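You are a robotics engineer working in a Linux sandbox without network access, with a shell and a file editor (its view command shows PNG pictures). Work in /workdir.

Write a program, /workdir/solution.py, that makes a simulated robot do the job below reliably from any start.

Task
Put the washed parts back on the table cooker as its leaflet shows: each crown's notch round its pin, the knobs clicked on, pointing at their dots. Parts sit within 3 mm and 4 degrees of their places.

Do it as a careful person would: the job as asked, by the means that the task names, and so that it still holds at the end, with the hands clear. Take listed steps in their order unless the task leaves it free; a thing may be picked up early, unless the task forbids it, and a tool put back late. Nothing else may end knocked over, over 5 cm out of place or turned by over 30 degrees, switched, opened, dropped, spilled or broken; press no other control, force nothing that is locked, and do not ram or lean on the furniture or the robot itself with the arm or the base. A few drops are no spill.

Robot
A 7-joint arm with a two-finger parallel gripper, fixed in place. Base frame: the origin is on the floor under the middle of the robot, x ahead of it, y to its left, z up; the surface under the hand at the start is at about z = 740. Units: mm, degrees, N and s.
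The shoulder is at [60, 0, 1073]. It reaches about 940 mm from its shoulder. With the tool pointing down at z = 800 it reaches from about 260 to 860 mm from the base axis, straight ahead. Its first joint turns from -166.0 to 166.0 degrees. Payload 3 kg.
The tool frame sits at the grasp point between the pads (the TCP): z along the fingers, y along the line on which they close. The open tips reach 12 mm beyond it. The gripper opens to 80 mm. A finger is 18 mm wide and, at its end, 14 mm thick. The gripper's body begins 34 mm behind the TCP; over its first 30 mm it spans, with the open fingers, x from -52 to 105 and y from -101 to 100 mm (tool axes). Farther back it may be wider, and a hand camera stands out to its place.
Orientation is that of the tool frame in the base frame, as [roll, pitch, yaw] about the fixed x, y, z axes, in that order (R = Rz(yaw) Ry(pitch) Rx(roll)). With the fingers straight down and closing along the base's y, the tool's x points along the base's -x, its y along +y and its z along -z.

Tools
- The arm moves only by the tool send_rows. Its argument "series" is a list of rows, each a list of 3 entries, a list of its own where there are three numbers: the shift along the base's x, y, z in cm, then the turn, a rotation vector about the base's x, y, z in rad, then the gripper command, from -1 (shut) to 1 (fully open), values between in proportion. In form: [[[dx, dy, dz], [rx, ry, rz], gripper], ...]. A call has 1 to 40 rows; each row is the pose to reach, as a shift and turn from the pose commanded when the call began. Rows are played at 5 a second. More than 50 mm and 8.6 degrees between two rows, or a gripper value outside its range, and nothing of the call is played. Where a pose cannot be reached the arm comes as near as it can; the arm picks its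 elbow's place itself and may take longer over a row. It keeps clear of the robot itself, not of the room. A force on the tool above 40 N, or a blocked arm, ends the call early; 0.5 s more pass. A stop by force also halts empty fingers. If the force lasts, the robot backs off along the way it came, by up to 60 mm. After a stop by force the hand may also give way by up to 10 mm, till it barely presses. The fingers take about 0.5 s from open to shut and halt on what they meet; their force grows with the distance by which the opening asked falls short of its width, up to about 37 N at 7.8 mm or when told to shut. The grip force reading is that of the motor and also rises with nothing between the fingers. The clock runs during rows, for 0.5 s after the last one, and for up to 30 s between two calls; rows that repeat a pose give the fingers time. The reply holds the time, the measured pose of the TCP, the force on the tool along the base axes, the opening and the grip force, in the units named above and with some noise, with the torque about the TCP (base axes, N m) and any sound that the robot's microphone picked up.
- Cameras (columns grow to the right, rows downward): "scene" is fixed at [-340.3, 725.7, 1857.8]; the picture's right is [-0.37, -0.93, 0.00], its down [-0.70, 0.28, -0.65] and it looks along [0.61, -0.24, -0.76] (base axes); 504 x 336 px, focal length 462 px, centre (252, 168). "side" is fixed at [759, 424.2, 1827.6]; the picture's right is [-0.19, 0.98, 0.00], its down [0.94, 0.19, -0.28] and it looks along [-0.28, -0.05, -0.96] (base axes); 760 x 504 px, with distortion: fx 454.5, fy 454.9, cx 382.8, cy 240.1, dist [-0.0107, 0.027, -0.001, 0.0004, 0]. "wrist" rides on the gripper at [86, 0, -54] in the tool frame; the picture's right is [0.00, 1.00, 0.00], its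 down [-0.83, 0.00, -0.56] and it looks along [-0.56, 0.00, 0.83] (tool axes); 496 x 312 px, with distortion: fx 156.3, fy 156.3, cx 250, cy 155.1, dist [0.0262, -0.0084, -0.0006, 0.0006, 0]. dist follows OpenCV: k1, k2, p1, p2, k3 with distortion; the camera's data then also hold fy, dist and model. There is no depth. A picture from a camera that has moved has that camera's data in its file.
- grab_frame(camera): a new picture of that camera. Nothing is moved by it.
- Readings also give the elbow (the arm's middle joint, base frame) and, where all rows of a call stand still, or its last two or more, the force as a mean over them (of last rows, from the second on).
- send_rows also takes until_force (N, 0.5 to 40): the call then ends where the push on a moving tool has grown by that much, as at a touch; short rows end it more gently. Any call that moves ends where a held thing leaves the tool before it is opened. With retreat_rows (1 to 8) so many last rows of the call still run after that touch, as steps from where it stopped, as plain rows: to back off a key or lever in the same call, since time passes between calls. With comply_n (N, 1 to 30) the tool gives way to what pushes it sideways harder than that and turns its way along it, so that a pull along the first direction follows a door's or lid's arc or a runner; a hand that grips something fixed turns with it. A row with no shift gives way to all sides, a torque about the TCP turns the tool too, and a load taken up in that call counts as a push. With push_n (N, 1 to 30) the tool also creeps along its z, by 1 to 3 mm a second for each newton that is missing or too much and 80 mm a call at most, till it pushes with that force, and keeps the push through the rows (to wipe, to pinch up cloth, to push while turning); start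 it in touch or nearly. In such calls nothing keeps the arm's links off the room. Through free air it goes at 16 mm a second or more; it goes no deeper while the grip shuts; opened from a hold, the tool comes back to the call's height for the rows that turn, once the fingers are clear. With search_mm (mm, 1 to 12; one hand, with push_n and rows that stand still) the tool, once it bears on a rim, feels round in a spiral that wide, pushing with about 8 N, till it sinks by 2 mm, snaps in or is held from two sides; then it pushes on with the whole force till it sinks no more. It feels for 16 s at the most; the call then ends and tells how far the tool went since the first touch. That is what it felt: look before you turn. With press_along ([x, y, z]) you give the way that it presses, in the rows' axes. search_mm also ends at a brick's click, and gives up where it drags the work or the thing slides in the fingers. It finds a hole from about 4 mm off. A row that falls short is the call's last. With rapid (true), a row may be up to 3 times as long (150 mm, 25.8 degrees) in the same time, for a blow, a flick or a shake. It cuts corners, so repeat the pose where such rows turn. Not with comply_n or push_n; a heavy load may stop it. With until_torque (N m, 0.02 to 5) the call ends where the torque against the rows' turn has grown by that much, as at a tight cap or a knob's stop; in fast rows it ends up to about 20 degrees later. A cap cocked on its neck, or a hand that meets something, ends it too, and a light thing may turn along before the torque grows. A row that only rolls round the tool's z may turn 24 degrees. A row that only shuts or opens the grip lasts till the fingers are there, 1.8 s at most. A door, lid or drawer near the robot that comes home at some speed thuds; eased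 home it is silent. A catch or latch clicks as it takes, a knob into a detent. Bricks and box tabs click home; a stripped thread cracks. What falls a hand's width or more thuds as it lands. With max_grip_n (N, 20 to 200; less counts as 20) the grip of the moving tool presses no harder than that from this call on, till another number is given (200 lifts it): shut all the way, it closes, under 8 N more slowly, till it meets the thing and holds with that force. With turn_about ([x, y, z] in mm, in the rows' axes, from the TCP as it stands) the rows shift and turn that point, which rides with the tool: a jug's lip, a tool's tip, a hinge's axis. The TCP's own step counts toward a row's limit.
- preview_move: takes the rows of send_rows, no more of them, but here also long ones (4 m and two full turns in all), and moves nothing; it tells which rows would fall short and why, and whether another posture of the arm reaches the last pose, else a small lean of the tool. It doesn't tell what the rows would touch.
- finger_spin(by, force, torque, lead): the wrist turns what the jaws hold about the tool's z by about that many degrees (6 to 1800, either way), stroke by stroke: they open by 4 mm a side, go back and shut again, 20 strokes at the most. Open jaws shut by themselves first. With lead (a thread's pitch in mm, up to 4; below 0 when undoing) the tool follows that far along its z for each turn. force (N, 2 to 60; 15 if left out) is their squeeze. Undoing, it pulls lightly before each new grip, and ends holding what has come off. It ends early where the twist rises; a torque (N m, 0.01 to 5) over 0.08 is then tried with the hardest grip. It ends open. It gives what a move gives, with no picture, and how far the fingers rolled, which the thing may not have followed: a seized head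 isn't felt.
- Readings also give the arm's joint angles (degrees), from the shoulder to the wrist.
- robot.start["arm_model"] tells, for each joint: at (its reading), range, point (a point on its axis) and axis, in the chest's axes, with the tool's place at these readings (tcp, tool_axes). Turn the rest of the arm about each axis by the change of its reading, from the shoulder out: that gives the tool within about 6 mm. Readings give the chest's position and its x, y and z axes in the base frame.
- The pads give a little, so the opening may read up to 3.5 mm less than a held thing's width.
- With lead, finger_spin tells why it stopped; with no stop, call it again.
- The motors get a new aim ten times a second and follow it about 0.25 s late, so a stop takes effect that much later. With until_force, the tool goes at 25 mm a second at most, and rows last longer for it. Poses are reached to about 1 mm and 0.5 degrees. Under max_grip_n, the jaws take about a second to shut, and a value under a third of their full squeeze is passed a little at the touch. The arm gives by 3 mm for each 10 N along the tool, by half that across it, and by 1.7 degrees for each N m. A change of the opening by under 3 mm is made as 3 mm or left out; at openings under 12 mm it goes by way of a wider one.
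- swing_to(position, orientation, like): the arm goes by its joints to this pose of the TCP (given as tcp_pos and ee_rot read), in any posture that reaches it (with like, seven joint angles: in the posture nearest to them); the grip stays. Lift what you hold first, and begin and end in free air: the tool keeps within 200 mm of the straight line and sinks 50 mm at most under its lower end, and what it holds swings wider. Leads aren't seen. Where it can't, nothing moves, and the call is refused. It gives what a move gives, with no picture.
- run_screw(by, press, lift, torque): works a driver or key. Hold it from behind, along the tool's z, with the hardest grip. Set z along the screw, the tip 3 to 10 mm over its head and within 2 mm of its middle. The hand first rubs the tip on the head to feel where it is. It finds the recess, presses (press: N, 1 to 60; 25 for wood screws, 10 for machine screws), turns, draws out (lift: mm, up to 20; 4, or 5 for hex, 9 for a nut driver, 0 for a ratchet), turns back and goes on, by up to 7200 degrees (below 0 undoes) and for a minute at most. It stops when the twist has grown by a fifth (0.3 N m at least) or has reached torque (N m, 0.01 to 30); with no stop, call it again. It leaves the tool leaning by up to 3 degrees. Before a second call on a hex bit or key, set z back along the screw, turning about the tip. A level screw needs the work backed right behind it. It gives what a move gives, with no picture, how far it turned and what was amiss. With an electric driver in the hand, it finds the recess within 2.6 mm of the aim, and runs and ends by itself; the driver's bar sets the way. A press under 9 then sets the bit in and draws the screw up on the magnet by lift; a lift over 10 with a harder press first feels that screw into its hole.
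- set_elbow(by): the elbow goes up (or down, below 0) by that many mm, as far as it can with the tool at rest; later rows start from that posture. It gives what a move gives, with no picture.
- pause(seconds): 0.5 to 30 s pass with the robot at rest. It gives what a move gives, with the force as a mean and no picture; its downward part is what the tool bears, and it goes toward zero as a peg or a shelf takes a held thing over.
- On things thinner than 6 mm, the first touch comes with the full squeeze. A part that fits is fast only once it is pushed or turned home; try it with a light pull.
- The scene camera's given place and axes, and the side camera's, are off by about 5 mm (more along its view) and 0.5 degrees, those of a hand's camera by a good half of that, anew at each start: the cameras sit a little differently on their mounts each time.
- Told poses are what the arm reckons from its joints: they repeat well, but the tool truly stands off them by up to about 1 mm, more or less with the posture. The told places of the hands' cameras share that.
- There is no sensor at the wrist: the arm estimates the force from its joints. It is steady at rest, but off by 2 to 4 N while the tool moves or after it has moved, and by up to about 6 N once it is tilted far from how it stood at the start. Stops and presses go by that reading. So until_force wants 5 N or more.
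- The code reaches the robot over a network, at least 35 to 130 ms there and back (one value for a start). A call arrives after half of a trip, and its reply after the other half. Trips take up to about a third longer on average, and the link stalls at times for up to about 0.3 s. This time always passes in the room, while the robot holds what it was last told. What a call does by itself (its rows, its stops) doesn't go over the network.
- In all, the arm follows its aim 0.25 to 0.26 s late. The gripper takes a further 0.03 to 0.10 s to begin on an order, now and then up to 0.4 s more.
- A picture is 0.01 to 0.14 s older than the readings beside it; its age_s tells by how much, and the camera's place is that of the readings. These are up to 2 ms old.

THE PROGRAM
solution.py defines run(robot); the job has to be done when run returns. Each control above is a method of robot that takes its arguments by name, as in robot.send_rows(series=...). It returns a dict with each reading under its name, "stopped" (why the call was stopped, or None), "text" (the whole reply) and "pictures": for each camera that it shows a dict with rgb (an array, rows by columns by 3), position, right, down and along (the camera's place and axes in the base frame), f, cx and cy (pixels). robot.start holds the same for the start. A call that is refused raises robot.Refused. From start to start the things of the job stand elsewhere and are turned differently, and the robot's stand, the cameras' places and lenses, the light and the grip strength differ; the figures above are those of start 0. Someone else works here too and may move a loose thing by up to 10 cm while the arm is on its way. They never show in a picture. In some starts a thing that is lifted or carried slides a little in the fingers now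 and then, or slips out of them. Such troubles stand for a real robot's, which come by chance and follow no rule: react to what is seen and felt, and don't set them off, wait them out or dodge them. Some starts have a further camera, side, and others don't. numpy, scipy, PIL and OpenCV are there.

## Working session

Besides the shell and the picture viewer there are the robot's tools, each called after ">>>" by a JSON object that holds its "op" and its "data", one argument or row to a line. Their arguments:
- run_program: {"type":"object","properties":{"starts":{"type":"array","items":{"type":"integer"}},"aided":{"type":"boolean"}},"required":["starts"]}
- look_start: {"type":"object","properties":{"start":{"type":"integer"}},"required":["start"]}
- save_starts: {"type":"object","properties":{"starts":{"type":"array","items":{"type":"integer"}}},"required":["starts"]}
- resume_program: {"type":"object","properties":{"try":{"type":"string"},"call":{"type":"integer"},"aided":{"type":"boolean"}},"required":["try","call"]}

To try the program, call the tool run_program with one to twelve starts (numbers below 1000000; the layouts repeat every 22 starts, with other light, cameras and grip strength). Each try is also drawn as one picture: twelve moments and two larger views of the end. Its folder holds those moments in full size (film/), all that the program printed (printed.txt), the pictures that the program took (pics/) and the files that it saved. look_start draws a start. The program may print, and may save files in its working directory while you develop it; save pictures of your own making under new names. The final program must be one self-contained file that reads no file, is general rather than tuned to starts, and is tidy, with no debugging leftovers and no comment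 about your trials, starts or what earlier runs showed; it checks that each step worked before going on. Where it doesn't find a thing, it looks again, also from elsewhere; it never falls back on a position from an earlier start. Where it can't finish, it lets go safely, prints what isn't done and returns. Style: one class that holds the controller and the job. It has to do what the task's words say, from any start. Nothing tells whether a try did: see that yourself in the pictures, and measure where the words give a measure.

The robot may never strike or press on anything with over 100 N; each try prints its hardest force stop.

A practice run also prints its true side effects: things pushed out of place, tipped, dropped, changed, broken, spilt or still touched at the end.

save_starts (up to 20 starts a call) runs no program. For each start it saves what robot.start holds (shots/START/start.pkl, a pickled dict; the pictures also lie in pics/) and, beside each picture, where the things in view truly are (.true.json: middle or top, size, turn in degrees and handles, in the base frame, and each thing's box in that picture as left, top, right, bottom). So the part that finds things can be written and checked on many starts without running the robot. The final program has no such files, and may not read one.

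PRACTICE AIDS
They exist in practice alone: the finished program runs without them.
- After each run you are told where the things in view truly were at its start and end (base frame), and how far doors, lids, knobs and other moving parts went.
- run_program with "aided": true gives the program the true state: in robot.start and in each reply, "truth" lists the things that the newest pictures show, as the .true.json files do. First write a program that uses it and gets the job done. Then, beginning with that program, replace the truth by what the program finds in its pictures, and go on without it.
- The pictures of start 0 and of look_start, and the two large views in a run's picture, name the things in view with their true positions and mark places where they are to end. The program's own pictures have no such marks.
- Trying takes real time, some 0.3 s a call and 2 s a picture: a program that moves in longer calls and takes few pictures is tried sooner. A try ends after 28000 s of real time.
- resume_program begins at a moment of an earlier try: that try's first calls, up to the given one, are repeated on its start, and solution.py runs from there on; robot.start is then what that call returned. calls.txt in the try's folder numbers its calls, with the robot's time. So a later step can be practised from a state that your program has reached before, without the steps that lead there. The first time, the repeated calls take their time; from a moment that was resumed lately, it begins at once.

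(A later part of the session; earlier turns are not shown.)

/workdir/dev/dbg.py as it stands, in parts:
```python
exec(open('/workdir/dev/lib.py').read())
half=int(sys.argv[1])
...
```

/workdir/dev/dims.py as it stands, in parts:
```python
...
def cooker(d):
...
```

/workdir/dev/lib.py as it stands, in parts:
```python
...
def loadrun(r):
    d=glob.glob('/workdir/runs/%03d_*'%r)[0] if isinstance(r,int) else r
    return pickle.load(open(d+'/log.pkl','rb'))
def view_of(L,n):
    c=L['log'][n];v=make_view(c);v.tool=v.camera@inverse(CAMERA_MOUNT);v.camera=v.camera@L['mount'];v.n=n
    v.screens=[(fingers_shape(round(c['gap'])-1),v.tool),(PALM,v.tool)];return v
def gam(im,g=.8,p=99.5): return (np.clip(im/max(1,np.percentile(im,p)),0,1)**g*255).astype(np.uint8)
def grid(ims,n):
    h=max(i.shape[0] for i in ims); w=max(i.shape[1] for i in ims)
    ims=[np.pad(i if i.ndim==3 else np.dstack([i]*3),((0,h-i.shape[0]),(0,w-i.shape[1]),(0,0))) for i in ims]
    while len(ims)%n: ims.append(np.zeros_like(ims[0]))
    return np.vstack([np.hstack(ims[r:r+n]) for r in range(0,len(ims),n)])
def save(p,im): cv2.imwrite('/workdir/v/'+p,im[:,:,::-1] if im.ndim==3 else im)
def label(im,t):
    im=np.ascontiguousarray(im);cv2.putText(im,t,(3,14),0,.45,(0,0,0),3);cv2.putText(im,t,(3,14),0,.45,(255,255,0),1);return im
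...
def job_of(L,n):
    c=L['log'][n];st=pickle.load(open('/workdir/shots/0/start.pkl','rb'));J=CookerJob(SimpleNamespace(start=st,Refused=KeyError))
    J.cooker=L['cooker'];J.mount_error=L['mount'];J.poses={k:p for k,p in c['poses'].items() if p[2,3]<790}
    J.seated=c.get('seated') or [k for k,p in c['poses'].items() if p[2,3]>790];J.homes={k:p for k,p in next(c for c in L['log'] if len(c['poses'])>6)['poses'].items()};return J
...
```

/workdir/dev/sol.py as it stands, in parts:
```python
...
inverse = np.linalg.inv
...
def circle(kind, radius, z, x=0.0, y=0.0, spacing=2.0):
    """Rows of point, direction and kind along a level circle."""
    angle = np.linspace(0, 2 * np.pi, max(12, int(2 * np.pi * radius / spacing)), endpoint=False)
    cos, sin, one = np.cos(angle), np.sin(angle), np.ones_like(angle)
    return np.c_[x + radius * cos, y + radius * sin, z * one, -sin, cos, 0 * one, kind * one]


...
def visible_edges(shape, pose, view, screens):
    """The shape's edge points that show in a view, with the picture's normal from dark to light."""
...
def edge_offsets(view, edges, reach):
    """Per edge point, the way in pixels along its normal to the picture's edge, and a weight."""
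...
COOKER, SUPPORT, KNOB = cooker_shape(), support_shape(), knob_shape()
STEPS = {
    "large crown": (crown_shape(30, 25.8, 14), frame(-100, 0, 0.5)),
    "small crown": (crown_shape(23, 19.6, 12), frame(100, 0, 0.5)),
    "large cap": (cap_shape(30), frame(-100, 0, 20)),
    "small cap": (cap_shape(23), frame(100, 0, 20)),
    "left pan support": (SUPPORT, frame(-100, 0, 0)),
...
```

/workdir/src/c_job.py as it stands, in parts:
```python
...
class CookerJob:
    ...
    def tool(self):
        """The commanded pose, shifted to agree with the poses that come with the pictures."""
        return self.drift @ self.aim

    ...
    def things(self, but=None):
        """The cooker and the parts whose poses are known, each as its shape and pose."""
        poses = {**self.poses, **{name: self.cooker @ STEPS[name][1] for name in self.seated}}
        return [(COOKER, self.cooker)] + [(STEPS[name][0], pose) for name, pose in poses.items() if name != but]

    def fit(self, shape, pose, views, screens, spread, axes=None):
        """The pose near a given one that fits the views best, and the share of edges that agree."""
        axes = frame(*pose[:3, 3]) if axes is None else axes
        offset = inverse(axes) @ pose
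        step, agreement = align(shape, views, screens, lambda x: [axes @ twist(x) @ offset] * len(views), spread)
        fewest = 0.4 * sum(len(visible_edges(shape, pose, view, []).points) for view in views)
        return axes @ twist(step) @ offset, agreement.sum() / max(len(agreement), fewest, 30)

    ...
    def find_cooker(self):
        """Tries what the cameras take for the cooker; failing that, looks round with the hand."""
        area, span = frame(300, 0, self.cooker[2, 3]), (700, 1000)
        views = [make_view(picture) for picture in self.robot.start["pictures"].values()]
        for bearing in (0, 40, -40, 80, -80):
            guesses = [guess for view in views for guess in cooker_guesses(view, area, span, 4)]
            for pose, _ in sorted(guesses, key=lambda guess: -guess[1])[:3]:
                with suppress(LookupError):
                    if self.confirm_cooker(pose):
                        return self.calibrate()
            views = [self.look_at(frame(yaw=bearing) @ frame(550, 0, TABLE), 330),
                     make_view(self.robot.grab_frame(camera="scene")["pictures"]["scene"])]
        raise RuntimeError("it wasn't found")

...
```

```bash
cd /workdir; for s in 202 212 233; do echo "### $s"; grep -E 'calib|confirm|!!|==|NOARR|UNW' runs/037_start$s/trace.txt | cut -c1-260 | head -48; done
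```

```text
### 202
    6   fit confirm_cooker cooker [0] [ 1.2 -2.3  4.5 -0.  -0.   1.1] 0.77
    6   fit confirm_cooker cooker [0] [-1.3  1.8  4.2 -0.   0.   1.1] 0.27
    6   fit confirm_cooker cooker [0] [ 5.2 -0.3  4.5 -0.  -0.   1.1] 0.77
   28 calib [ 1.72 -4.69  0.83  0.24 -0.02  0.12] [554.18 418.67 802.89] -45.03
   38 == large crown cpu 24
  122 == small crown cpu 28
  162 == large cap cpu 29
  193 == small cap cpu 31
  216 !! cooker lost on purpose
  231 == small cap cpu 32
  239   fit confirm_cooker cooker [39] [ 1.2 -0.8 -0.  -0.  -0.   0.9] 0.60
  239   fit confirm_cooker cooker [39] [-1.1  0.7 -0.3  0.   0.   0.9] 0.38
  239   fit confirm_cooker cooker [39] [ 3.2 -4.8 -0.  -0.  -0.   0.9] 0.62
  261 calib [ 1.63 -4.63  0.87  0.3   0.01 -0.04] [554.1  418.74 802.57] -44.87
  294 == left pan support cpu 38
  327 == right pan support cpu 42
  362 == coffee pot ring cpu 46
  388 !! cooker lost on purpose
  404 == coffee pot ring cpu 51
  411   fit confirm_cooker cooker [70] [ 3.4 -1.4 -0.2  0.  -0.  -1.2] 0.15
  411   fit confirm_cooker cooker [70] [-1.3  0.5 -1.4  0.   0.  -1.9] 0.19
  411   fit confirm_cooker cooker [70] [-0.7 -4.3  8.5  0.  -0.  -1. ] 0.28
  413   fit confirm_cooker cooker [71] [ 4.4 -1.6  4.1 -0.  -0.  -2.3] 0.18
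  413   fit confirm_cooker cooker [71] [-1.9 -0.2 -0.4 -0.   0.   0.1] 0.19
  413   fit confirm_cooker cooker [71] [-1.2 -4.7  3.7  0.  -0.   0.6] 0.45
  435 calib [ 2.84 -3.52  2.28  0.6  -0.37  0.34] [555.77 417.65 802.93] -46.09
  472 == left knob cpu 63
  506 == right knob cpu 69
  533 !! cooker lost on purpose
  547 == right knob cpu 75
  554   fit confirm_cooker cooker [93] [ 1.8  1.2  0.7 -0.   0.   0.9] 0.14
  554   fit confirm_cooker cooker [93] [ 5.  -1.9  2.7 -0.   0.  -1.9] 0.14
  554   fit confirm_cooker cooker [93] [-0.7 -4.4  6.8  0.   0.  -1.4] 0.30
  557   fit confirm_cooker cooker [94] [-0.3  2.5 -1.2 -0.  -0.   0.3] 0.17
  557   fit confirm_cooker cooker [94] [ 5.  -0.8  4.5 -0.   0.  -1.3] 0.18
  557   fit confirm_cooker cooker [94] [-1.  -3.1 -4.2 -0.  -0.  -0.4] 0.43
  579 calib [ 1.66 -3.45  2.08  0.67 -0.08  0.27] [553.61 419.5  803.  ] -44.53
  616 == inspect
### 212
    6   fit confirm_cooker cooker [0] [-0.5 -0.2 -1.1 -0.  -0.  -1.2] 0.74
    6   fit confirm_cooker cooker [0] [ 0.5  0.2 -1.   0.   0.  -1.2] 0.24
    6   fit confirm_cooker cooker [0] [-4.7  4.4  2.   0.   0.  -0.1] 0.11
   28 calib [-0.22  1.04 -0.44 -0.22  0.06 -0.18] [552.03 489.37 802.16] -45.05
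   38 == large crown cpu 25
  112 == small crown cpu 28
  151 == large cap cpu 30
  180 == small cap cpu 31
  201 !! cooker lost on purpose
  215 == small cap cpu 32
  221   fit confirm_cooker cooker [38] [-2.3  1.3  0.5 -0.  -0.  -1.1] 0.62
  221   fit confirm_cooker cooker [38] [ 2.2 -1.1  0.6 -0.   0.  -1.1] 0.34
  221   fit confirm_cooker cooker [38] [-0.8  3.3  0.5  0.   0.  -0.1] 0.11
  243 calib [-0.21  1.23 -0.88 -0.21  0.15 -0.41] [551.67 489.32 802.3 ] -44.86
  274 == left pan support cpu 37
  306 == right pan support cpu 41
  341 == coffee pot ring cpu 45
  371 !! cooker lost on purpose
  385 == coffee pot ring cpu 53
  392   fit confirm_cooker cooker [70] [ 1.9 -0.9 -1.3  0.   0.   2.2] 0.16
  392   fit confirm_cooker cooker [70] [ 0.3  3.4 -3.4  0.  -0.   2.8] 0.20
  392   fit confirm_cooker cooker [70] [-4.8  7.2  0.5 -0.   0.  -0.2] 0.16
  394   fit confirm_cooker cooker [71] [ 5.1 -7.1  0.5  0.   0.   0.9] 0.13
  394   fit confirm_cooker cooker [71] [-4.5  7.1  1.9  0.  -0.   1.3] 0.18
  394   fit confirm_cooker cooker [71] [ 2.7  2.2 -3.8  0.  -0.   0.7] 0.44
  416 calib [-0.33  0.65 -1.33 -0.31  0.11  0.18] [553.2  487.33 802.22] -46.31
  452 == left knob cpu 66
  519 == right knob cpu 75
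  539 !! cooker lost on purpose
  551 == right knob cpu 76
  558   fit confirm_cooker cooker [96] [ 3.4 -4.3  0.3 -0.  -0.  -2.7] 0.21
  558   fit confirm_cooker cooker [96] [ 0.9  0.8  0.2 -0.   0.  -1.2] 0.19
  558   fit confirm_cooker cooker [96] [-4.3  4.6 -1.8  0.   0.  -0.5] 0.15
  560   fit confirm_cooker cooker [97] [-0.5 -1.4 -0.2  0.  -0.  -1.3] 0.16
  560   fit confirm_cooker cooker [97] [ 0.7  0.1  0.2 -0.   0.  -0.4] 0.16
  560   fit confirm_cooker cooker [97] [ 1.7  1.3 -3.7 -0.   0.   0.4] 0.38
  562   fit confirm_cooker cooker [98] [ 0.6  2.5  0.   0.  -0.  -0.3] 0.15
  562   fit confirm_cooker cooker [98] [-0.5 -1.7  1.3 -0.   0.  -0.5] 0.17
  562   fit confirm_cooker cooker [98] [ 3.7 -2.6 -0.4  0.   0.  -0.3] 0.23
  573   fit confirm_cooker cooker [100] [ 2.6  1.2  1.  -0.  -0.   0.3] 0.23
  573   fit confirm_cooker cooker [100] [-0.4  1.   0.1  0.   0.  -0.3] 0.13
  573   fit confirm_cooker cooker [100] [-0.1 -0.4 -1.1  0.   0.  -0.4] 0.13
  576   fit confirm_cooker cooker [101] [ 1.7 -3.3 -1.4  0.  -0.  -1.5] 0.18
  576   fit confirm_cooker cooker [101] [ 1.5  2.1 -1.   0.   0.  -1.3] 0.19
  576   fit confirm_cooker cooker [101] [-8.4 -1.3  1.1  0.   0.   0.4] 0.12
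  579   fit confirm_cooker cooker [102] [-0.9 -0.2  0.8  0.   0.  -0.6] 0.18
  579   fit confirm_cooker cooker [102] [-0.9 -0.3  0.1  0.  -0.   1.4] 0.12
  579   fit confirm_cooker cooker [102] [ 5.  -1.2 -1.  -0.  -0.  -0.7] 0.09
### 233
    7   fit confirm_cooker cooker [0] [-1.4 -0.2 -0.2 -0.  -0.  -0.8] 0.73
    7   fit confirm_cooker cooker [0] [ 1.2  0.5  0.3 -0.   0.  -1. ] 0.21
    7   fit confirm_cooker cooker [0] [ 0.6  1.7 -0.2 -0.  -0.   1.2] 0.73
   29 calib [-1.91 -0.29 -1.96  0.07 -0.08  0.15] [445.86 382.6  802.93] -45.07
   38 == large crown cpu 27
   96 == small crown cpu 29
  130 !! it isn't where it was
  134 == small crown cpu 39
  173 !! the hand didn't get down to it
  177 == small crown cpu 53
  271 == large cap cpu 68
  301 == small cap cpu 70
  321 !! cooker lost on purpose
  335 == small cap cpu 70
  341   fit confirm_cooker cooker [49] [-1.   0.1  0.8 -0.   0.   0.8] 0.34
  341   fit confirm_cooker cooker [49] [1.  0.  0.6 0.  0.  0.8] 0.57
  341   fit confirm_cooker cooker [49] [ 3.  -0.   0.6  0.   0.   0.8] 0.59
  363 calib [-1.23 -0.79 -2.13 -0.02 -0.22  0.19] [445.79 382.29 802.83] -45.19
  394 == left pan support cpu 76
  429 == right pan support cpu 81
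  461 == coffee pot ring cpu 85
  493 !! cooker lost on purpose
  508 == coffee pot ring cpu 93
  514   fit confirm_cooker cooker [81] [-6.1  2.2  4.8 -0.  -0.   0.3] 0.15
  514   fit confirm_cooker cooker [81] [ 6.3  1.   1.1 -0.   0.   2.5] 0.13
  514   fit confirm_cooker cooker [81] [ 3.   0.5  3.9  0.  -0.   0.8] 0.47
  536 calib [-1.58  0.71 -0.74  0.44 -0.23  0.28] [447.22 381.42 802.89] -45.99
  589 == left knob cpu 108
  638   UNWOUND [161.4, -81.0, -101.1, 150.8, -90.5, 78.2, 71.9] [58.8, -27.9, 36.6, 140.3, 18.0, 63.9, 84.0] None
  670 == right knob cpu 121
  730 !! cooker lost on purpose
  742 == right knob cpu 134
  748   fit confirm_cooker cooker [115] [1.5 0.9 1.2 0.  0.  0.5] 0.18
  748   fit confirm_cooker cooker [115] [ 2.8 -3.   2.5 -0.  -0.  -1.4] 0.17
  748   fit confirm_cooker cooker [115] [ 3.7 -1.5 -2.3 -0.  -0.   0.1] 0.40
  750   fit confirm_cooker cooker [116] [-0.1 -0.5 -2.2  0.  -0.  -1. ] 0.17
  750   fit confirm_cooker cooker [116] [ 0.6 -0.1 -1.2 -0.   0.  -1.1] 0.19
  750   fit confirm_cooker cooker [116] [ 0.3 -2.8  2.4  0.   0.  -1.2] 0.38
  753   fit confirm_cooker cooker [117] [-1.4 -0.8  0.4 -0.  -0.  -1.2] 0.16
  753   fit confirm_cooker cooker [117] [-0.1  1.   0.  -0.   0.  -0.3] 0.16
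  753   fit confirm_cooker cooker [117] [ 2.   0.9  1.6  0.  -0.  -0.5] 0.08
  762   fit confirm_cooker cooker [119] [-5.  -0.4 -0.5  0.  -0.  -2.2] 0.21
  762   fit confirm_cooker cooker [119] [ 2.9  2.1  2.7 -0.  -0.  -1.2] 0.14
  762   fit confirm_cooker cooker [119] [-0.7 -0.1 -1.1  0.   0.  -0.6] 0.09
  768   fit confirm_cooker cooker [120] [ 2.6  1.8  0.  -0.  -0.  -0.3] 0.11
  768   fit confirm_cooker cooker [120] [-2.6 -3.  -0.2  0.   0.   0.1] 0.10
  768   fit confirm_cooker cooker [120] [ 0.8  1.1 -2.2  0.  -0.  -0.6] 0.13
  773   fit confirm_cooker cooker [121] [-3.7 -1.5  1.   0.   0.  -1.3] 0.20
```

```bash
cd /workdir; cat dev/lib.py
```

```text
import sys,pickle,time,re,glob,os
exec(open('/workdir/dev/sol.py').read())
np.set_printoptions(suppress=True,precision=2,linewidth=200)
def loadrun(r):
    d=glob.glob('/workdir/runs/%03d_*'%r)[0] if isinstance(r,int) else r
    return pickle.load(open(d+'/log.pkl','rb'))
def view_of(L,n):
    c=L['log'][n];v=make_view(c);v.tool=v.camera@inverse(CAMERA_MOUNT);v.camera=v.camera@L['mount'];v.n=n
    v.screens=[(fingers_shape(round(c['gap'])-1),v.tool),(PALM,v.tool)];return v
def gam(im,g=.8,p=99.5): return (np.clip(im/max(1,np.percentile(im,p)),0,1)**g*255).astype(np.uint8)
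def grid(ims,n):
    h=max(i.shape[0] for i in ims); w=max(i.shape[1] for i in ims)
    ims=[np.pad(i if i.ndim==3 else np.dstack([i]*3),((0,h-i.shape[0]),(0,w-i.shape[1]),(0,0))) for i in ims]
    while len(ims)%n: ims.append(np.zeros_like(ims[0]))
    return np.vstack([np.hstack(ims[r:r+n]) for r in range(0,len(ims),n)])
def save(p,im): cv2.imwrite('/workdir/v/'+p,im[:,:,::-1] if im.ndim==3 else im)
def label(im,t):
    im=np.ascontiguousarray(im);cv2.putText(im,t,(3,14),0,.45,(0,0,0),3);cv2.putText(im,t,(3,14),0,.45,(255,255,0),1);return im
def overlay(shape,pose,v,screens=(),size=330,text='',pad=10,dots=True):
    px=project(v,pose,shape.wire);lo=px.min(0)-pad;hi=px.max(0)+pad;c=(lo+hi)/2;s=size/(hi-lo).max()
    M=np.array([[s,0,size/2-s*c[0]],[0,s,size/2-s*c[1]]])
    im=gam(np.maximum(cv2.warpAffine(v.rgb,M,(size,size),flags=cv2.INTER_CUBIC),0))
    if dots:
        e=visible_edges(shape,pose,v,list(screens));off,w=edge_offsets(v,e,1.5);a=w*np.exp(-(off/.9)**2)
        for p,k in zip(e.pixels@M[:,:2].T+M[:,2],a): cv2.circle(im,tuple(np.round(p*4).astype(int)),4,(0,255,0) if k>.4 else(255,0,0),-1,cv2.LINE_AA,2)
    return label(im[::-1,::-1],text)
def tru(c):
    T=c['truth'];return (T['things'] if isinstance(T,dict) else T) or []
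def true_cooker(L):
    for c in L['log']:
        for t in tru(c):
            if t['name']=='table cooker': return frame(*t['centre'][:2],802,t['yaw'])@frame(0,16.2)
TN={'large crown':'large burner crown','small crown':'small burner crown','large cap':'large burner cap','small cap':'small burner cap','left pan support':'pan support','right pan support':'pan support','coffee pot ring':'coffee pot ring','left knob':'cooker knob','right knob':'cooker knob'}
def job_of(L,n):
    c=L['log'][n];st=pickle.load(open('/workdir/shots/0/start.pkl','rb'));J=CookerJob(SimpleNamespace(start=st,Refused=KeyError))
    J.cooker=L['cooker'];J.mount_error=L['mount'];J.poses={k:p for k,p in c['poses'].items() if p[2,3]<790}
    J.seated=c.get('seated') or [k for k,p in c['poses'].items() if p[2,3]>790];J.homes={k:p for k,p in next(c for c in L['log'] if len(c['poses'])>6)['poses'].items()};return J
def true_of(c,name,near):
    T=[t for t in tru(c) if t['name']==TN[name]]
    return min(T,key=lambda t:np.linalg.norm(t['centre']-near[:3,3])) if T else None
def drops_of(pattern):
    out=[]
    for r in sorted(glob.glob('/workdir/runs/'+pattern)):
        if not os.path.exists(r+'/drops.pkl'): continue
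        L=loadrun(r)
        for d in pickle.load(open(r+'/drops.pkl','rb')):
            if d.get('truth') and d['truth']['centre'][2]>700: out.append(SimpleNamespace(**d,L=L,run=r.split('/')[-1]))
    return out
def crop(v,centre,r,size=260,text=''):
    px=project(v,frame(*centre),lattice((-r,r),(-r,r),(-r/2,r/2)));lo=px.min(0);hi=px.max(0);c=project(v,frame(*centre),np.zeros((1,3)))[0];s=size/min((hi-lo).max(),300)
    M=np.array([[s,0,size/2-s*c[0]],[0,s,size/2-s*c[1]]])
    return label(gam(np.maximum(cv2.warpAffine(v.rgb,M,(size,size),flags=cv2.INTER_CUBIC),0))[::-1,::-1],text)
```

```bash
cd /workdir; cat > /tmp/o.py <<'EOF'
exec(open('/workdir/dev/lib.py').read())
L=loadrun('runs/037_start212');idx=[i for i,c in enumerate(L['log']) if 'calibrate' in c['by']];print(idx)
L['mount']=L['log'][20]['mount'];ck=L['log'][20]['cooker'];ims=[]
for n in idx[10:15]+[70]:
    v=view_of(L,n);scr=[(STEPS[k][0],ck@STEPS[k][1]) for k in L['log'][n]['seated']]
    e=visible_edges(COOKER,ck,v,scr);off,w=edge_offsets(v,e,1.5);a=w*np.exp(-(off/.9)**2)
    im=cv2.resize(gam(v.rgb),None,fx=1.4,fy=1.4,interpolation=cv2.INTER_CUBIC)
    for p,k in zip((e.pixels+.5)*1.4-.5,a): cv2.circle(im,tuple(np.round(p*4).astype(int)),4,(0,255,0) if k>.4 else(255,0,0),-1,cv2.LINE_AA,2)
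    ims.append(label(im[::-1,::-1],'%d %.2f n=%d'%(n,a.mean(),len(a))))
save('o.png',grid(ims,2))
EOF
python3 /tmp/o.py
```

```text
[1, 2, 3, 4, 5, 39, 40, 41, 42, 43, 72, 73, 74, 75, 76]
```

View /workdir/v/o.png

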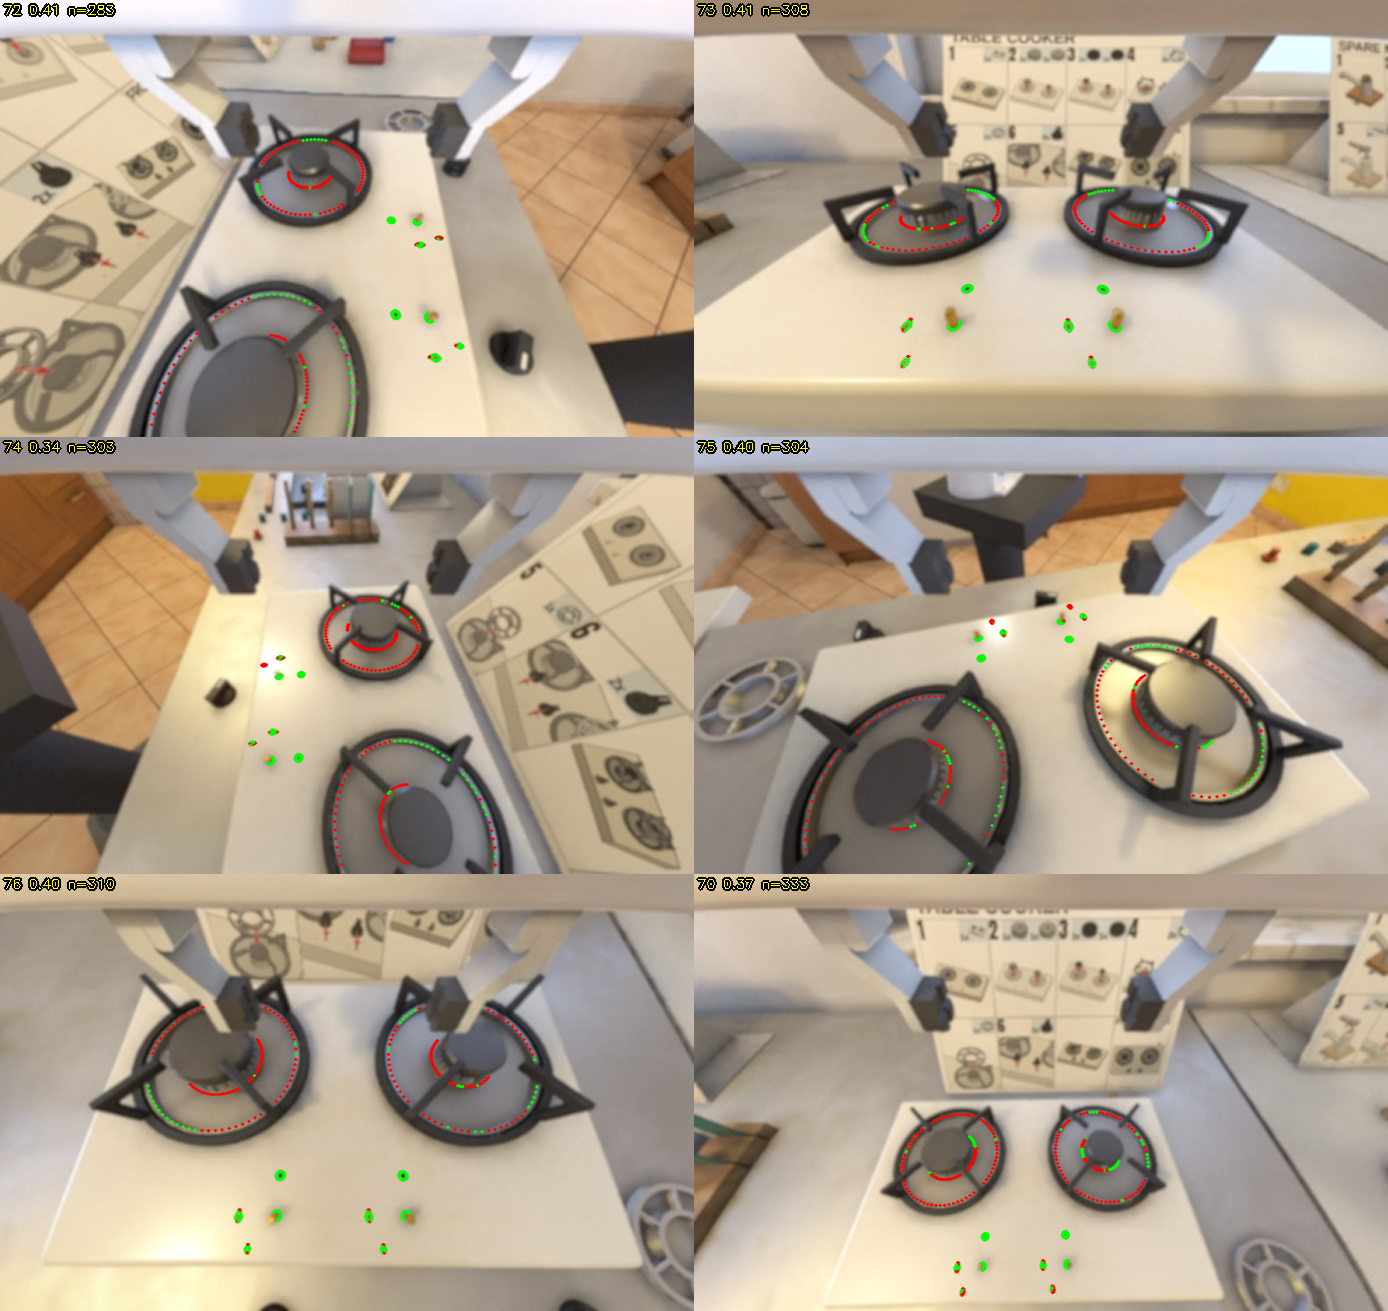

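```bash
cd /workdir; cat > /tmp/b.py <<'EOF'
exec(open('/workdir/dev/lib.py').read())
def bare(seated,kinds):
    keep=np.ones(len(COOKER.edges),bool)
    for n in seated:
        sh,pl=STEPS[n]
        if sh.kind in kinds: keep&=np.linalg.norm(COOKER.edges[:,:2]-pl[:2,3],axis=1)>sh.radius+3
    return SimpleNamespace(**{**vars(COOKER),'edges':COOKER.edges[keep]})
R={}
for r in sorted(glob.glob('runs/03[126]_*')):
    if r[-3:] in('202','215','226','216'): continue
    L=loadrun(r)
    for f in L['fits']:
        if f['by']!='check_cooker': continue
        n=f['views'][0];c=L['log'][n];J=job_of(L,n);J.seated=c['seated'];J.cooker=c['cooker'];v=view_of(L,n);sh,pl=STEPS[c['name']]
        scr=J.things()[1:]+[(sh,v.tool@c['held'])]
        for k,kinds in dict(A=(),B=('support',),C=('cap','support'),D=('crown','cap','support','knob')).items():
            p,sc=J.fit(bare(c['seated'],kinds),J.cooker,[v],scr,(1,1,0,0,0,.2))
            d=(inverse(J.cooker@pl)@p@pl)[:2,3]
            R.setdefault(c['name'],{}).setdefault(k,[]).append([*d,sc,len(visible_edges(bare(c['seated'],kinds),p,v,scr).points)])
for n,d in R.items():
    print(n)
    for k,a in d.items():
        a=np.array(a);print('  ',k,'mean',a[:,:2].mean(0),'sd',a[:,:2].std(0),'max %.1f'%np.hypot(*a[:,:2].T).max(),'score min %.2f mean %.2f'%(a[:,2].min(),a[:,2].mean()),'pts min %d'%a[:,3].min())
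EOF
python3 /tmp/b.py
```

```text
large crown
   A mean [-0.09 -0.19] sd [0.3  0.41] max 1.3 score min 0.60 mean 0.73 pts min 134
   B mean [-0.09 -0.19] sd [0.3  0.41] max 1.3 score min 0.60 mean 0.73 pts min 134
   C mean [-0.09 -0.19] sd [0.3  0.41] max 1.3 score min 0.60 mean 0.73 pts min 134
   D mean [-0.09 -0.19] sd [0.3  0.41] max 1.3 score min 0.60 mean 0.73 pts min 134
small crown
   A mean [-0.06  0.07] sd [0.24 0.49] max 1.5 score min 0.60 mean 0.71 pts min 114
   B mean [-0.06  0.07] sd [0.24 0.49] max 1.5 score min 0.60 mean 0.71 pts min 114
   C mean [-0.06  0.07] sd [0.24 0.49] max 1.5 score min 0.60 mean 0.71 pts min 114
   D mean [-0.06  0.07] sd [0.24 0.49] max 1.5 score min 0.60 mean 0.76 pts min 114
large cap
   A mean [-0.24 -0.26] sd [0.23 0.39] max 1.3 score min 0.58 mean 0.66 pts min 138
   B mean [-0.24 -0.26] sd [0.23 0.39] max 1.3 score min 0.58 mean 0.66 pts min 138
   C mean [-0.24 -0.26] sd [0.23 0.39] max 1.3 score min 0.58 mean 0.66 pts min 138
   D mean [-0.25 -0.28] sd [0.22 0.41] max 1.4 score min 0.70 mean 0.81 pts min 88
small cap
   A mean [-0.05  0.02] sd [0.27 0.4 ] max 1.1 score min 0.52 mean 0.61 pts min 105
   B mean [-0.05  0.02] sd [0.27 0.4 ] max 1.1 score min 0.52 mean 0.61 pts min 105
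   C mean [-0.05  0.02] sd [0.26 0.4 ] max 1.1 score min 0.55 mean 0.67 pts min 105
   D mean [-0.04  0.01] sd [0.26 0.41] max 1.1 score min 0.69 mean 0.79 pts min 63
left pan support
   A mean [-0.05 -0.31] sd [0.24 0.3 ] max 1.1 score min 0.51 mean 0.68 pts min 163
   B mean [-0.05 -0.31] sd [0.24 0.3 ] max 1.1 score min 0.51 mean 0.68 pts min 163
   C mean [-0.05 -0.29] sd [0.27 0.3 ] max 1.0 score min 0.67 mean 0.83 pts min 111
   D mean [-0.05 -0.29] sd [0.27 0.3 ] max 1.0 score min 0.67 mean 0.83 pts min 111
right pan support
   A mean [0.07 0.24] sd [0.27 0.4 ] max 1.5 score min 0.35 mean 0.57 pts min 125
   B mean [0.03 0.27] sd [0.21 0.41] max 1.4 score min 0.40 mean 0.63 pts min 93
   C mean [0.05 0.27] sd [0.23 0.41] max 1.5 score min 0.55 mean 0.80 pts min 62
   D mean [0.05 0.27] sd [0.23 0.41] max 1.5 score min 0.55 mean 0.80 pts min 62
coffee pot ring
   A mean [-0.04 -0.02] sd [0.22 0.4 ] max 1.1 score min 0.36 mean 0.51 pts min 156
   B mean [-0.13  0.13] sd [0.21 0.28] max 0.8 score min 0.66 mean 0.89 pts min 21
   C mean [-0.13  0.13] sd [0.21 0.28] max 0.8 score min 0.66 mean 0.89 pts min 21
   D mean [-0.13  0.13] sd [0.21 0.28] max 0.8 score min 0.66 mean 0.89 pts min 21
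left knob
   A mean [ 0.2  -0.01] sd [0.37 0.32] max 1.3 score min 0.44 mean 0.61 pts min 149
   B mean [0.21 0.  ] sd [0.38 0.3 ] max 1.3 score min 0.75 mean 0.85 pts min 90
   C mean [0.21 0.  ] sd [0.38 0.3 ] max 1.3 score min 0.75 mean 0.85 pts min 90
   D mean [0.21 0.  ] sd [0.38 0.3 ] max 1.3 score min 0.75 mean 0.85 pts min 90
right knob
   A mean [0.06 0.11] sd [0.48 0.23] max 1.7 score min 0.35 mean 0.52 pts min 102
   B mean [0.05 0.06] sd [0.47 0.22] max 1.5 score min 0.72 mean 0.82 pts min 59
   C mean [0.05 0.06] sd [0.47 0.22] max 1.5 score min 0.72 mean 0.82 pts min 59
   D mean [0.05 0.06] sd [0.47 0.22] max 1.5 score min 0.72 mean 0.82 pts min 59
```

```bash
cd /workdir; grep -h NOARR runs/037_*/trace.txt | cut -c1-200; awk '/== small crown/,/== large cap/' runs/037_start233/trace.txt | grep -v examine | cut -c1-200 | head -40; awk '/== left knob/,/== right knob/' runs/037_start233/trace.txt | grep -v examine | cut -c1-200 | head -40; tail -22 runs/037_start233/trace.txt
```

```text
  625   NOARRIVE want [  96.  542. 1070.] head 0 tilt 0 off [ 716.5 -111.7   20.3    8.     4.6   90.6] q [-104.8, -97.4, 37.2, 173.9, 40.9, 94.5, -96.0] time_s: 625.3 | tcp_pos: [160.5, -181.1, 1049.
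  634   NOARRIVE want [ 552.  468. 1042.] head 0 tilt 0 off [ 730.5 -200.    -8.     8.4    1.1   48. ] q [-104.8, -97.3, 37.1, 173.8, 41.0, 94.6, -95.9] time_s: 634.0 | tcp_pos: [161.0, -180.8, 1050.
  642   NOARRIVE want [ 582.  497. 1039.] head 0 tilt 10 off [ 762.5 -200.   122.6    4.2   -8.2   48.6] q [-104.8, -97.3, 37.1, 173.8, 41.0, 94.6, -95.9] time_s: 642.5 | tcp_pos: [161.0, -180.8, 1050
  651   NOARRIVE want [ 522.  439. 1039.] head 0 tilt 10 off [ 676.4 -200.  -131.1   12.6   10.5   47.2] q [-104.8, -97.3, 37.1, 173.8, 41.0, 94.6, -95.9] time_s: 650.7 | tcp_pos: [161.0, -180.8, 1050
  659   NOARRIVE want [ 493.  411. 1028.] head 0 tilt 20 off [ 601.6 -200.  -242.9   16.7   19.9   46.1] q [-104.8, -97.3, 37.1, 173.8, 41.0, 94.6, -95.9] time_s: 659.0 | tcp_pos: [161.0, -180.8, 1050
  668   NOARRIVE want [ 465.  385. 1010.] head 0 tilt 30 off [ 508.7 -200.  -340.    20.8   29.3   44.8] q [-104.8, -97.3, 37.1, 173.8, 41.0, 94.6, -95.9] time_s: 667.5 | tcp_pos: [161.0, -180.8, 1050
  676   NOARRIVE want [ 540.  500. 1042.] head 0 tilt 0 off [ 753.6 -197.4   -8.     8.4    1.3   50.6] q [-104.8, -97.3, 37.1, 173.8, 41.0, 94.6, -95.9] time_s: 675.9 | tcp_pos: [161.0, -180.8, 1050.
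  680   NOARRIVE want [ 160. -180.  967.] head 56 tilt 8 off [ -3.3 -11.4 -82.1  -0.   -0.   -0. ] q [-104.8, -97.3, 37.1, 173.8, 41.0, 94.6, -95.9] time_s: 680.4 | tcp_pos: [161.0, -180.8, 1050.2] | 
  834   NOARRIVE want [  96. -542. 1070.] head 0 tilt 0 off [ 796.3   -3.4   28.9  -13.3   10.6 -103.1] q [48.1, -91.8, 43.0, 174.0, 53.1, 85.1, 34.8] time_s: 833.6 | tcp_pos: [41.0, 252.7, 1041.1] | 
   96 == small crown cpu 29
  107   notch -74.2 lead 0.04
  114   notch -74.2 lead 0.83
  114  located [281.7 257.5 753.1] yaw -74 tilt 0 [('small burner crown', [283.0, 258.0, 752.0], -74.0, 0)]
  114   misfit [241.  -62.5   0.   29.1]
  114  plan 9.5 head 91 -> 90 lean 0 0 z 21 w 46 strain 4.4 0.0 stoop 0.0 0.0 out 1.6 clear [11. 23. 17. 15.] LAY [-257. -180.] tilt 0 -> 0 cpu 39
  130   fit pick crown [20] [ 0.4 -1.9 -0.   0.   0.   1. ] 0.06
  130 !! it isn't where it was
  134 == small crown cpu 39
  144   notch -74.4 lead 0.37
  151   notch -74.1 lead 0.87
  151  located [271.7 285.7 753.1] yaw -74 tilt 0 [('small burner crown', [273.0, 286.0, 752.0], -74.0, 0)]
  151   misfit [246.2 -62.5   0.   29.1]
  151  plan 23.9 head 91 -> 90 lean 5 5 z 25 w 46 strain 10.1 0.1 stoop 0.0 0.0 out 10.0 clear [11.  2. 15. 25.] LAY [-297. -180.] tilt 0 -> 0 cpu 53
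  171   fit pick crown [24] [ 0.1  0.1 -0.  -0.  -0.   0.1] 0.51
  173   play 10 8 z 775.7 want 773.6 gap 62.0   in row 8: TOUCH
  173 !! the hand didn't get down to it
  177 == small crown cpu 53
  188   notch -74.3 lead 0.10
  195   notch -74.4 lead 0.69
  195  located [271.8 285.6 753.1] yaw -74 tilt 0 [('small burner crown', [273.0, 286.0, 752.0], -74.0, 0)]
  195   misfit [246.1 -62.5   0.   29.3]
  195  plan 27.6 head 271 -> 270 lean 5 5 z 25 w 46 strain 10.1 0.1 stoop 0.0 0.0 out 11.6 clear [ 9.  2. 15. 25.] LAY [-297. -180.] tilt 0 -> 0 cpu 66
  218   fit pick crown [28] [ 0.2 -0.1 -0.   0.  -0.   0. ] 0.44
  223   grip 0 43.7 35.2
  223   fit pick crown [29] [ 1.2  0.  -0.  -0.  -0.   0. ] 0.19
  230   play 8 14 z 765.5 want 753.5 gap 43.7   in row 9: TOUCH
  244   notch -74.7 lead 1.24
  244  located [108.7 465.8 753.1] yaw -75 tilt 0 [('small burner crown', [110.0, 466.0, 752.0], -75.0, 0)]
  244   misfit [435.9 -62.5   0.   29.7]
  244  plan 0.2 head 60 -> 90 lean 0 0 z 21 w 46 strain 0.0 0.0 stoop 0.0 0.0 out 0.0 clear [25. 25. 25.  6.]  cpu 68
  251   fit pick crown [32] [ 0.1  0.3 -0.  -0.   0.  -0.6] 0.40
  257   grip 0 44.1 34.3
  257   fit pick crown [33] [-0.2  0.9 -0.  -0.   0.   0.2] 0.49
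  262   fit check_hold crown [34] [ 0.   0.2 -0.1  0.5 -0.   0.5] 0.60
  262   fit check_cooker cooker [34] [-0.3  0.2 -0.   0.  -0.  -0. ] 0.66
  265   play 8 7 z 824.6 want 817.5 gap 44.1   in row 6: TOUCH
  265   fit check_hold crown [35] [ 0.   0.2 -0.   0.7 -0.   0.4] 0.60
  265   misfit [0.4 0.5 0.  0. ]
  271   notch -45.1 lead 1.42
  589 == left knob cpu 108
  593  located [222.  327.9 752.5] yaw -72 tilt 0 [('cooker knob', [223.0, 328.0, 752.0], -73.0, 0)]
  593  plan 15.5 head 259 -> 105 lean 5 5 z 17 w 36 strain 8.7 0.0 stoop 0.0 0.0 out 0.6 clear [12. 25. 25. 25.] LAY [-206. -244.] tilt 0 -> 0 cpu 119
  614   fit pick knob [101] [-0.   0.4 -0.   0.   0.  -1.2] 0.70
  620   grip 0 34.7 35.4
  620   fit pick knob [102] [-0.1  0.4 -0.   0.   0.  -0.2] 0.22
  628   play 8 13 z 757.8 want 745.8 gap 34.7   in row 8: TOUCH
  638   UNWOUND [161.4, -81.0, -101.1, 150.8, -90.5, 78.2, 71.9] [58.8, -27.9, 36.6, 140.3, 18.0, 63.9, 84.0] None
  641  located [129.5 360.4 752.5] yaw 137 tilt 0 [('cooker knob', [130.0, 361.0, 752.0], 135.0, 0)]
  641  plan 1.5 head 93 -> 270 lean 5 5 z 22 w 12 strain 0.0 0.1 stoop 0.0 0.0 out 0.0 clear [25. 25. 25.  9.]  cpu 121
  650   fit pick knob [104] [ 0.6 -0.4 -0.  -0.  -0.  -2.9] 0.73
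  655   grip 0 12.1 35.4
  655   fit pick knob [105] [-0.3 -0.1 -0.  -0.   0.  -0.4] 0.84
  662   fit check_hold knob [106] [ 0.  -0.   0.2 -0.  -0.   0. ] 0.80
  662   fit check_cooker cooker [106] [-0.5 -1.1  0.   0.   0.   0.4] 0.52
  665   play 8 10 z 826.8 want 818.5 gap 12.1   in row 8: TOUCH
  665   fit check_hold knob [107] [-0.   0.  -0.2 -0.  -0.  -0. ] 0.81
  665   misfit [0.9 1.3 0.2 0.5]
  667   play 25 9 z 825.7 want 812.9 gap 12.1 snap  in row 6: TOUCH
  670 == right knob cpu 121
  900   misfit [1.7 1.6 0.  0.2]
  902   play 25 9 z 824.2 want 811.9 gap 12.1 snap  in row 7: TOUCH
  905 == inspect
  916   fit sits cap [146, 147, 148] [ 0. -3. -0. -0. -0.  0.] 0.39
  916   fit sits cap [146, 147, 148] [-0.1  0.6 -1.2  0.7 -1.1 -0. ] 0.40
  916   misfit [ 3. -0.  0.  0.]
  916   fit sits support [146, 147, 148] [-0.2 -1.8 -0.   0.  -0.   0.7] 0.48
  916   fit sits support [146, 147, 148] [-0.2 -0.1 -2.4 -0.2 -0.1 -0.1] 0.57
  916   misfit [ 1.9 -2.4  0.2  0.6]
  916   fit sits support [146, 147, 148] [-1.4  1.1 -0.   0.   0.   0.5] 0.50
  916   fit sits support [146, 147, 148] [ 0.2  0.1 -1.4  0.1 -0.6 -0.1] 0.59
  916   misfit [ 1.7 -1.4  0.6  0.4]
  916   fit sits ring [146, 147, 148] [-1.   1.  -0.  -0.   0.  -1.2] 0.46
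  916   fit sits ring [146, 147, 148] [ 0.1  0.5 -1.2 -0.3 -0.2  0.3] 0.51
  916   misfit [ 1.4 -0.   0.   1.2]
  916   fit sits knob [146, 147, 148] [ 0.3 -1.  -0.   0.   0.   0.1] 0.54
  916   fit sits knob [146, 147, 148] [ 0.3  0.2 -1.2  0.8 -0.8  0.8] 0.60
  916   misfit [ 1.1 -0.   0.   0.1]
  916   fit sits knob [146, 147, 148] [-0.3  0.5 -0.   0.  -0.  -1. ] 0.51
  916   fit sits knob [146, 147, 148] [-0.3  0.6 -1.8  1.2  0.7 -0.4] 0.59
  916   misfit [ 0.5 -0.   0.   1. ]
  921 end cpu 171
```

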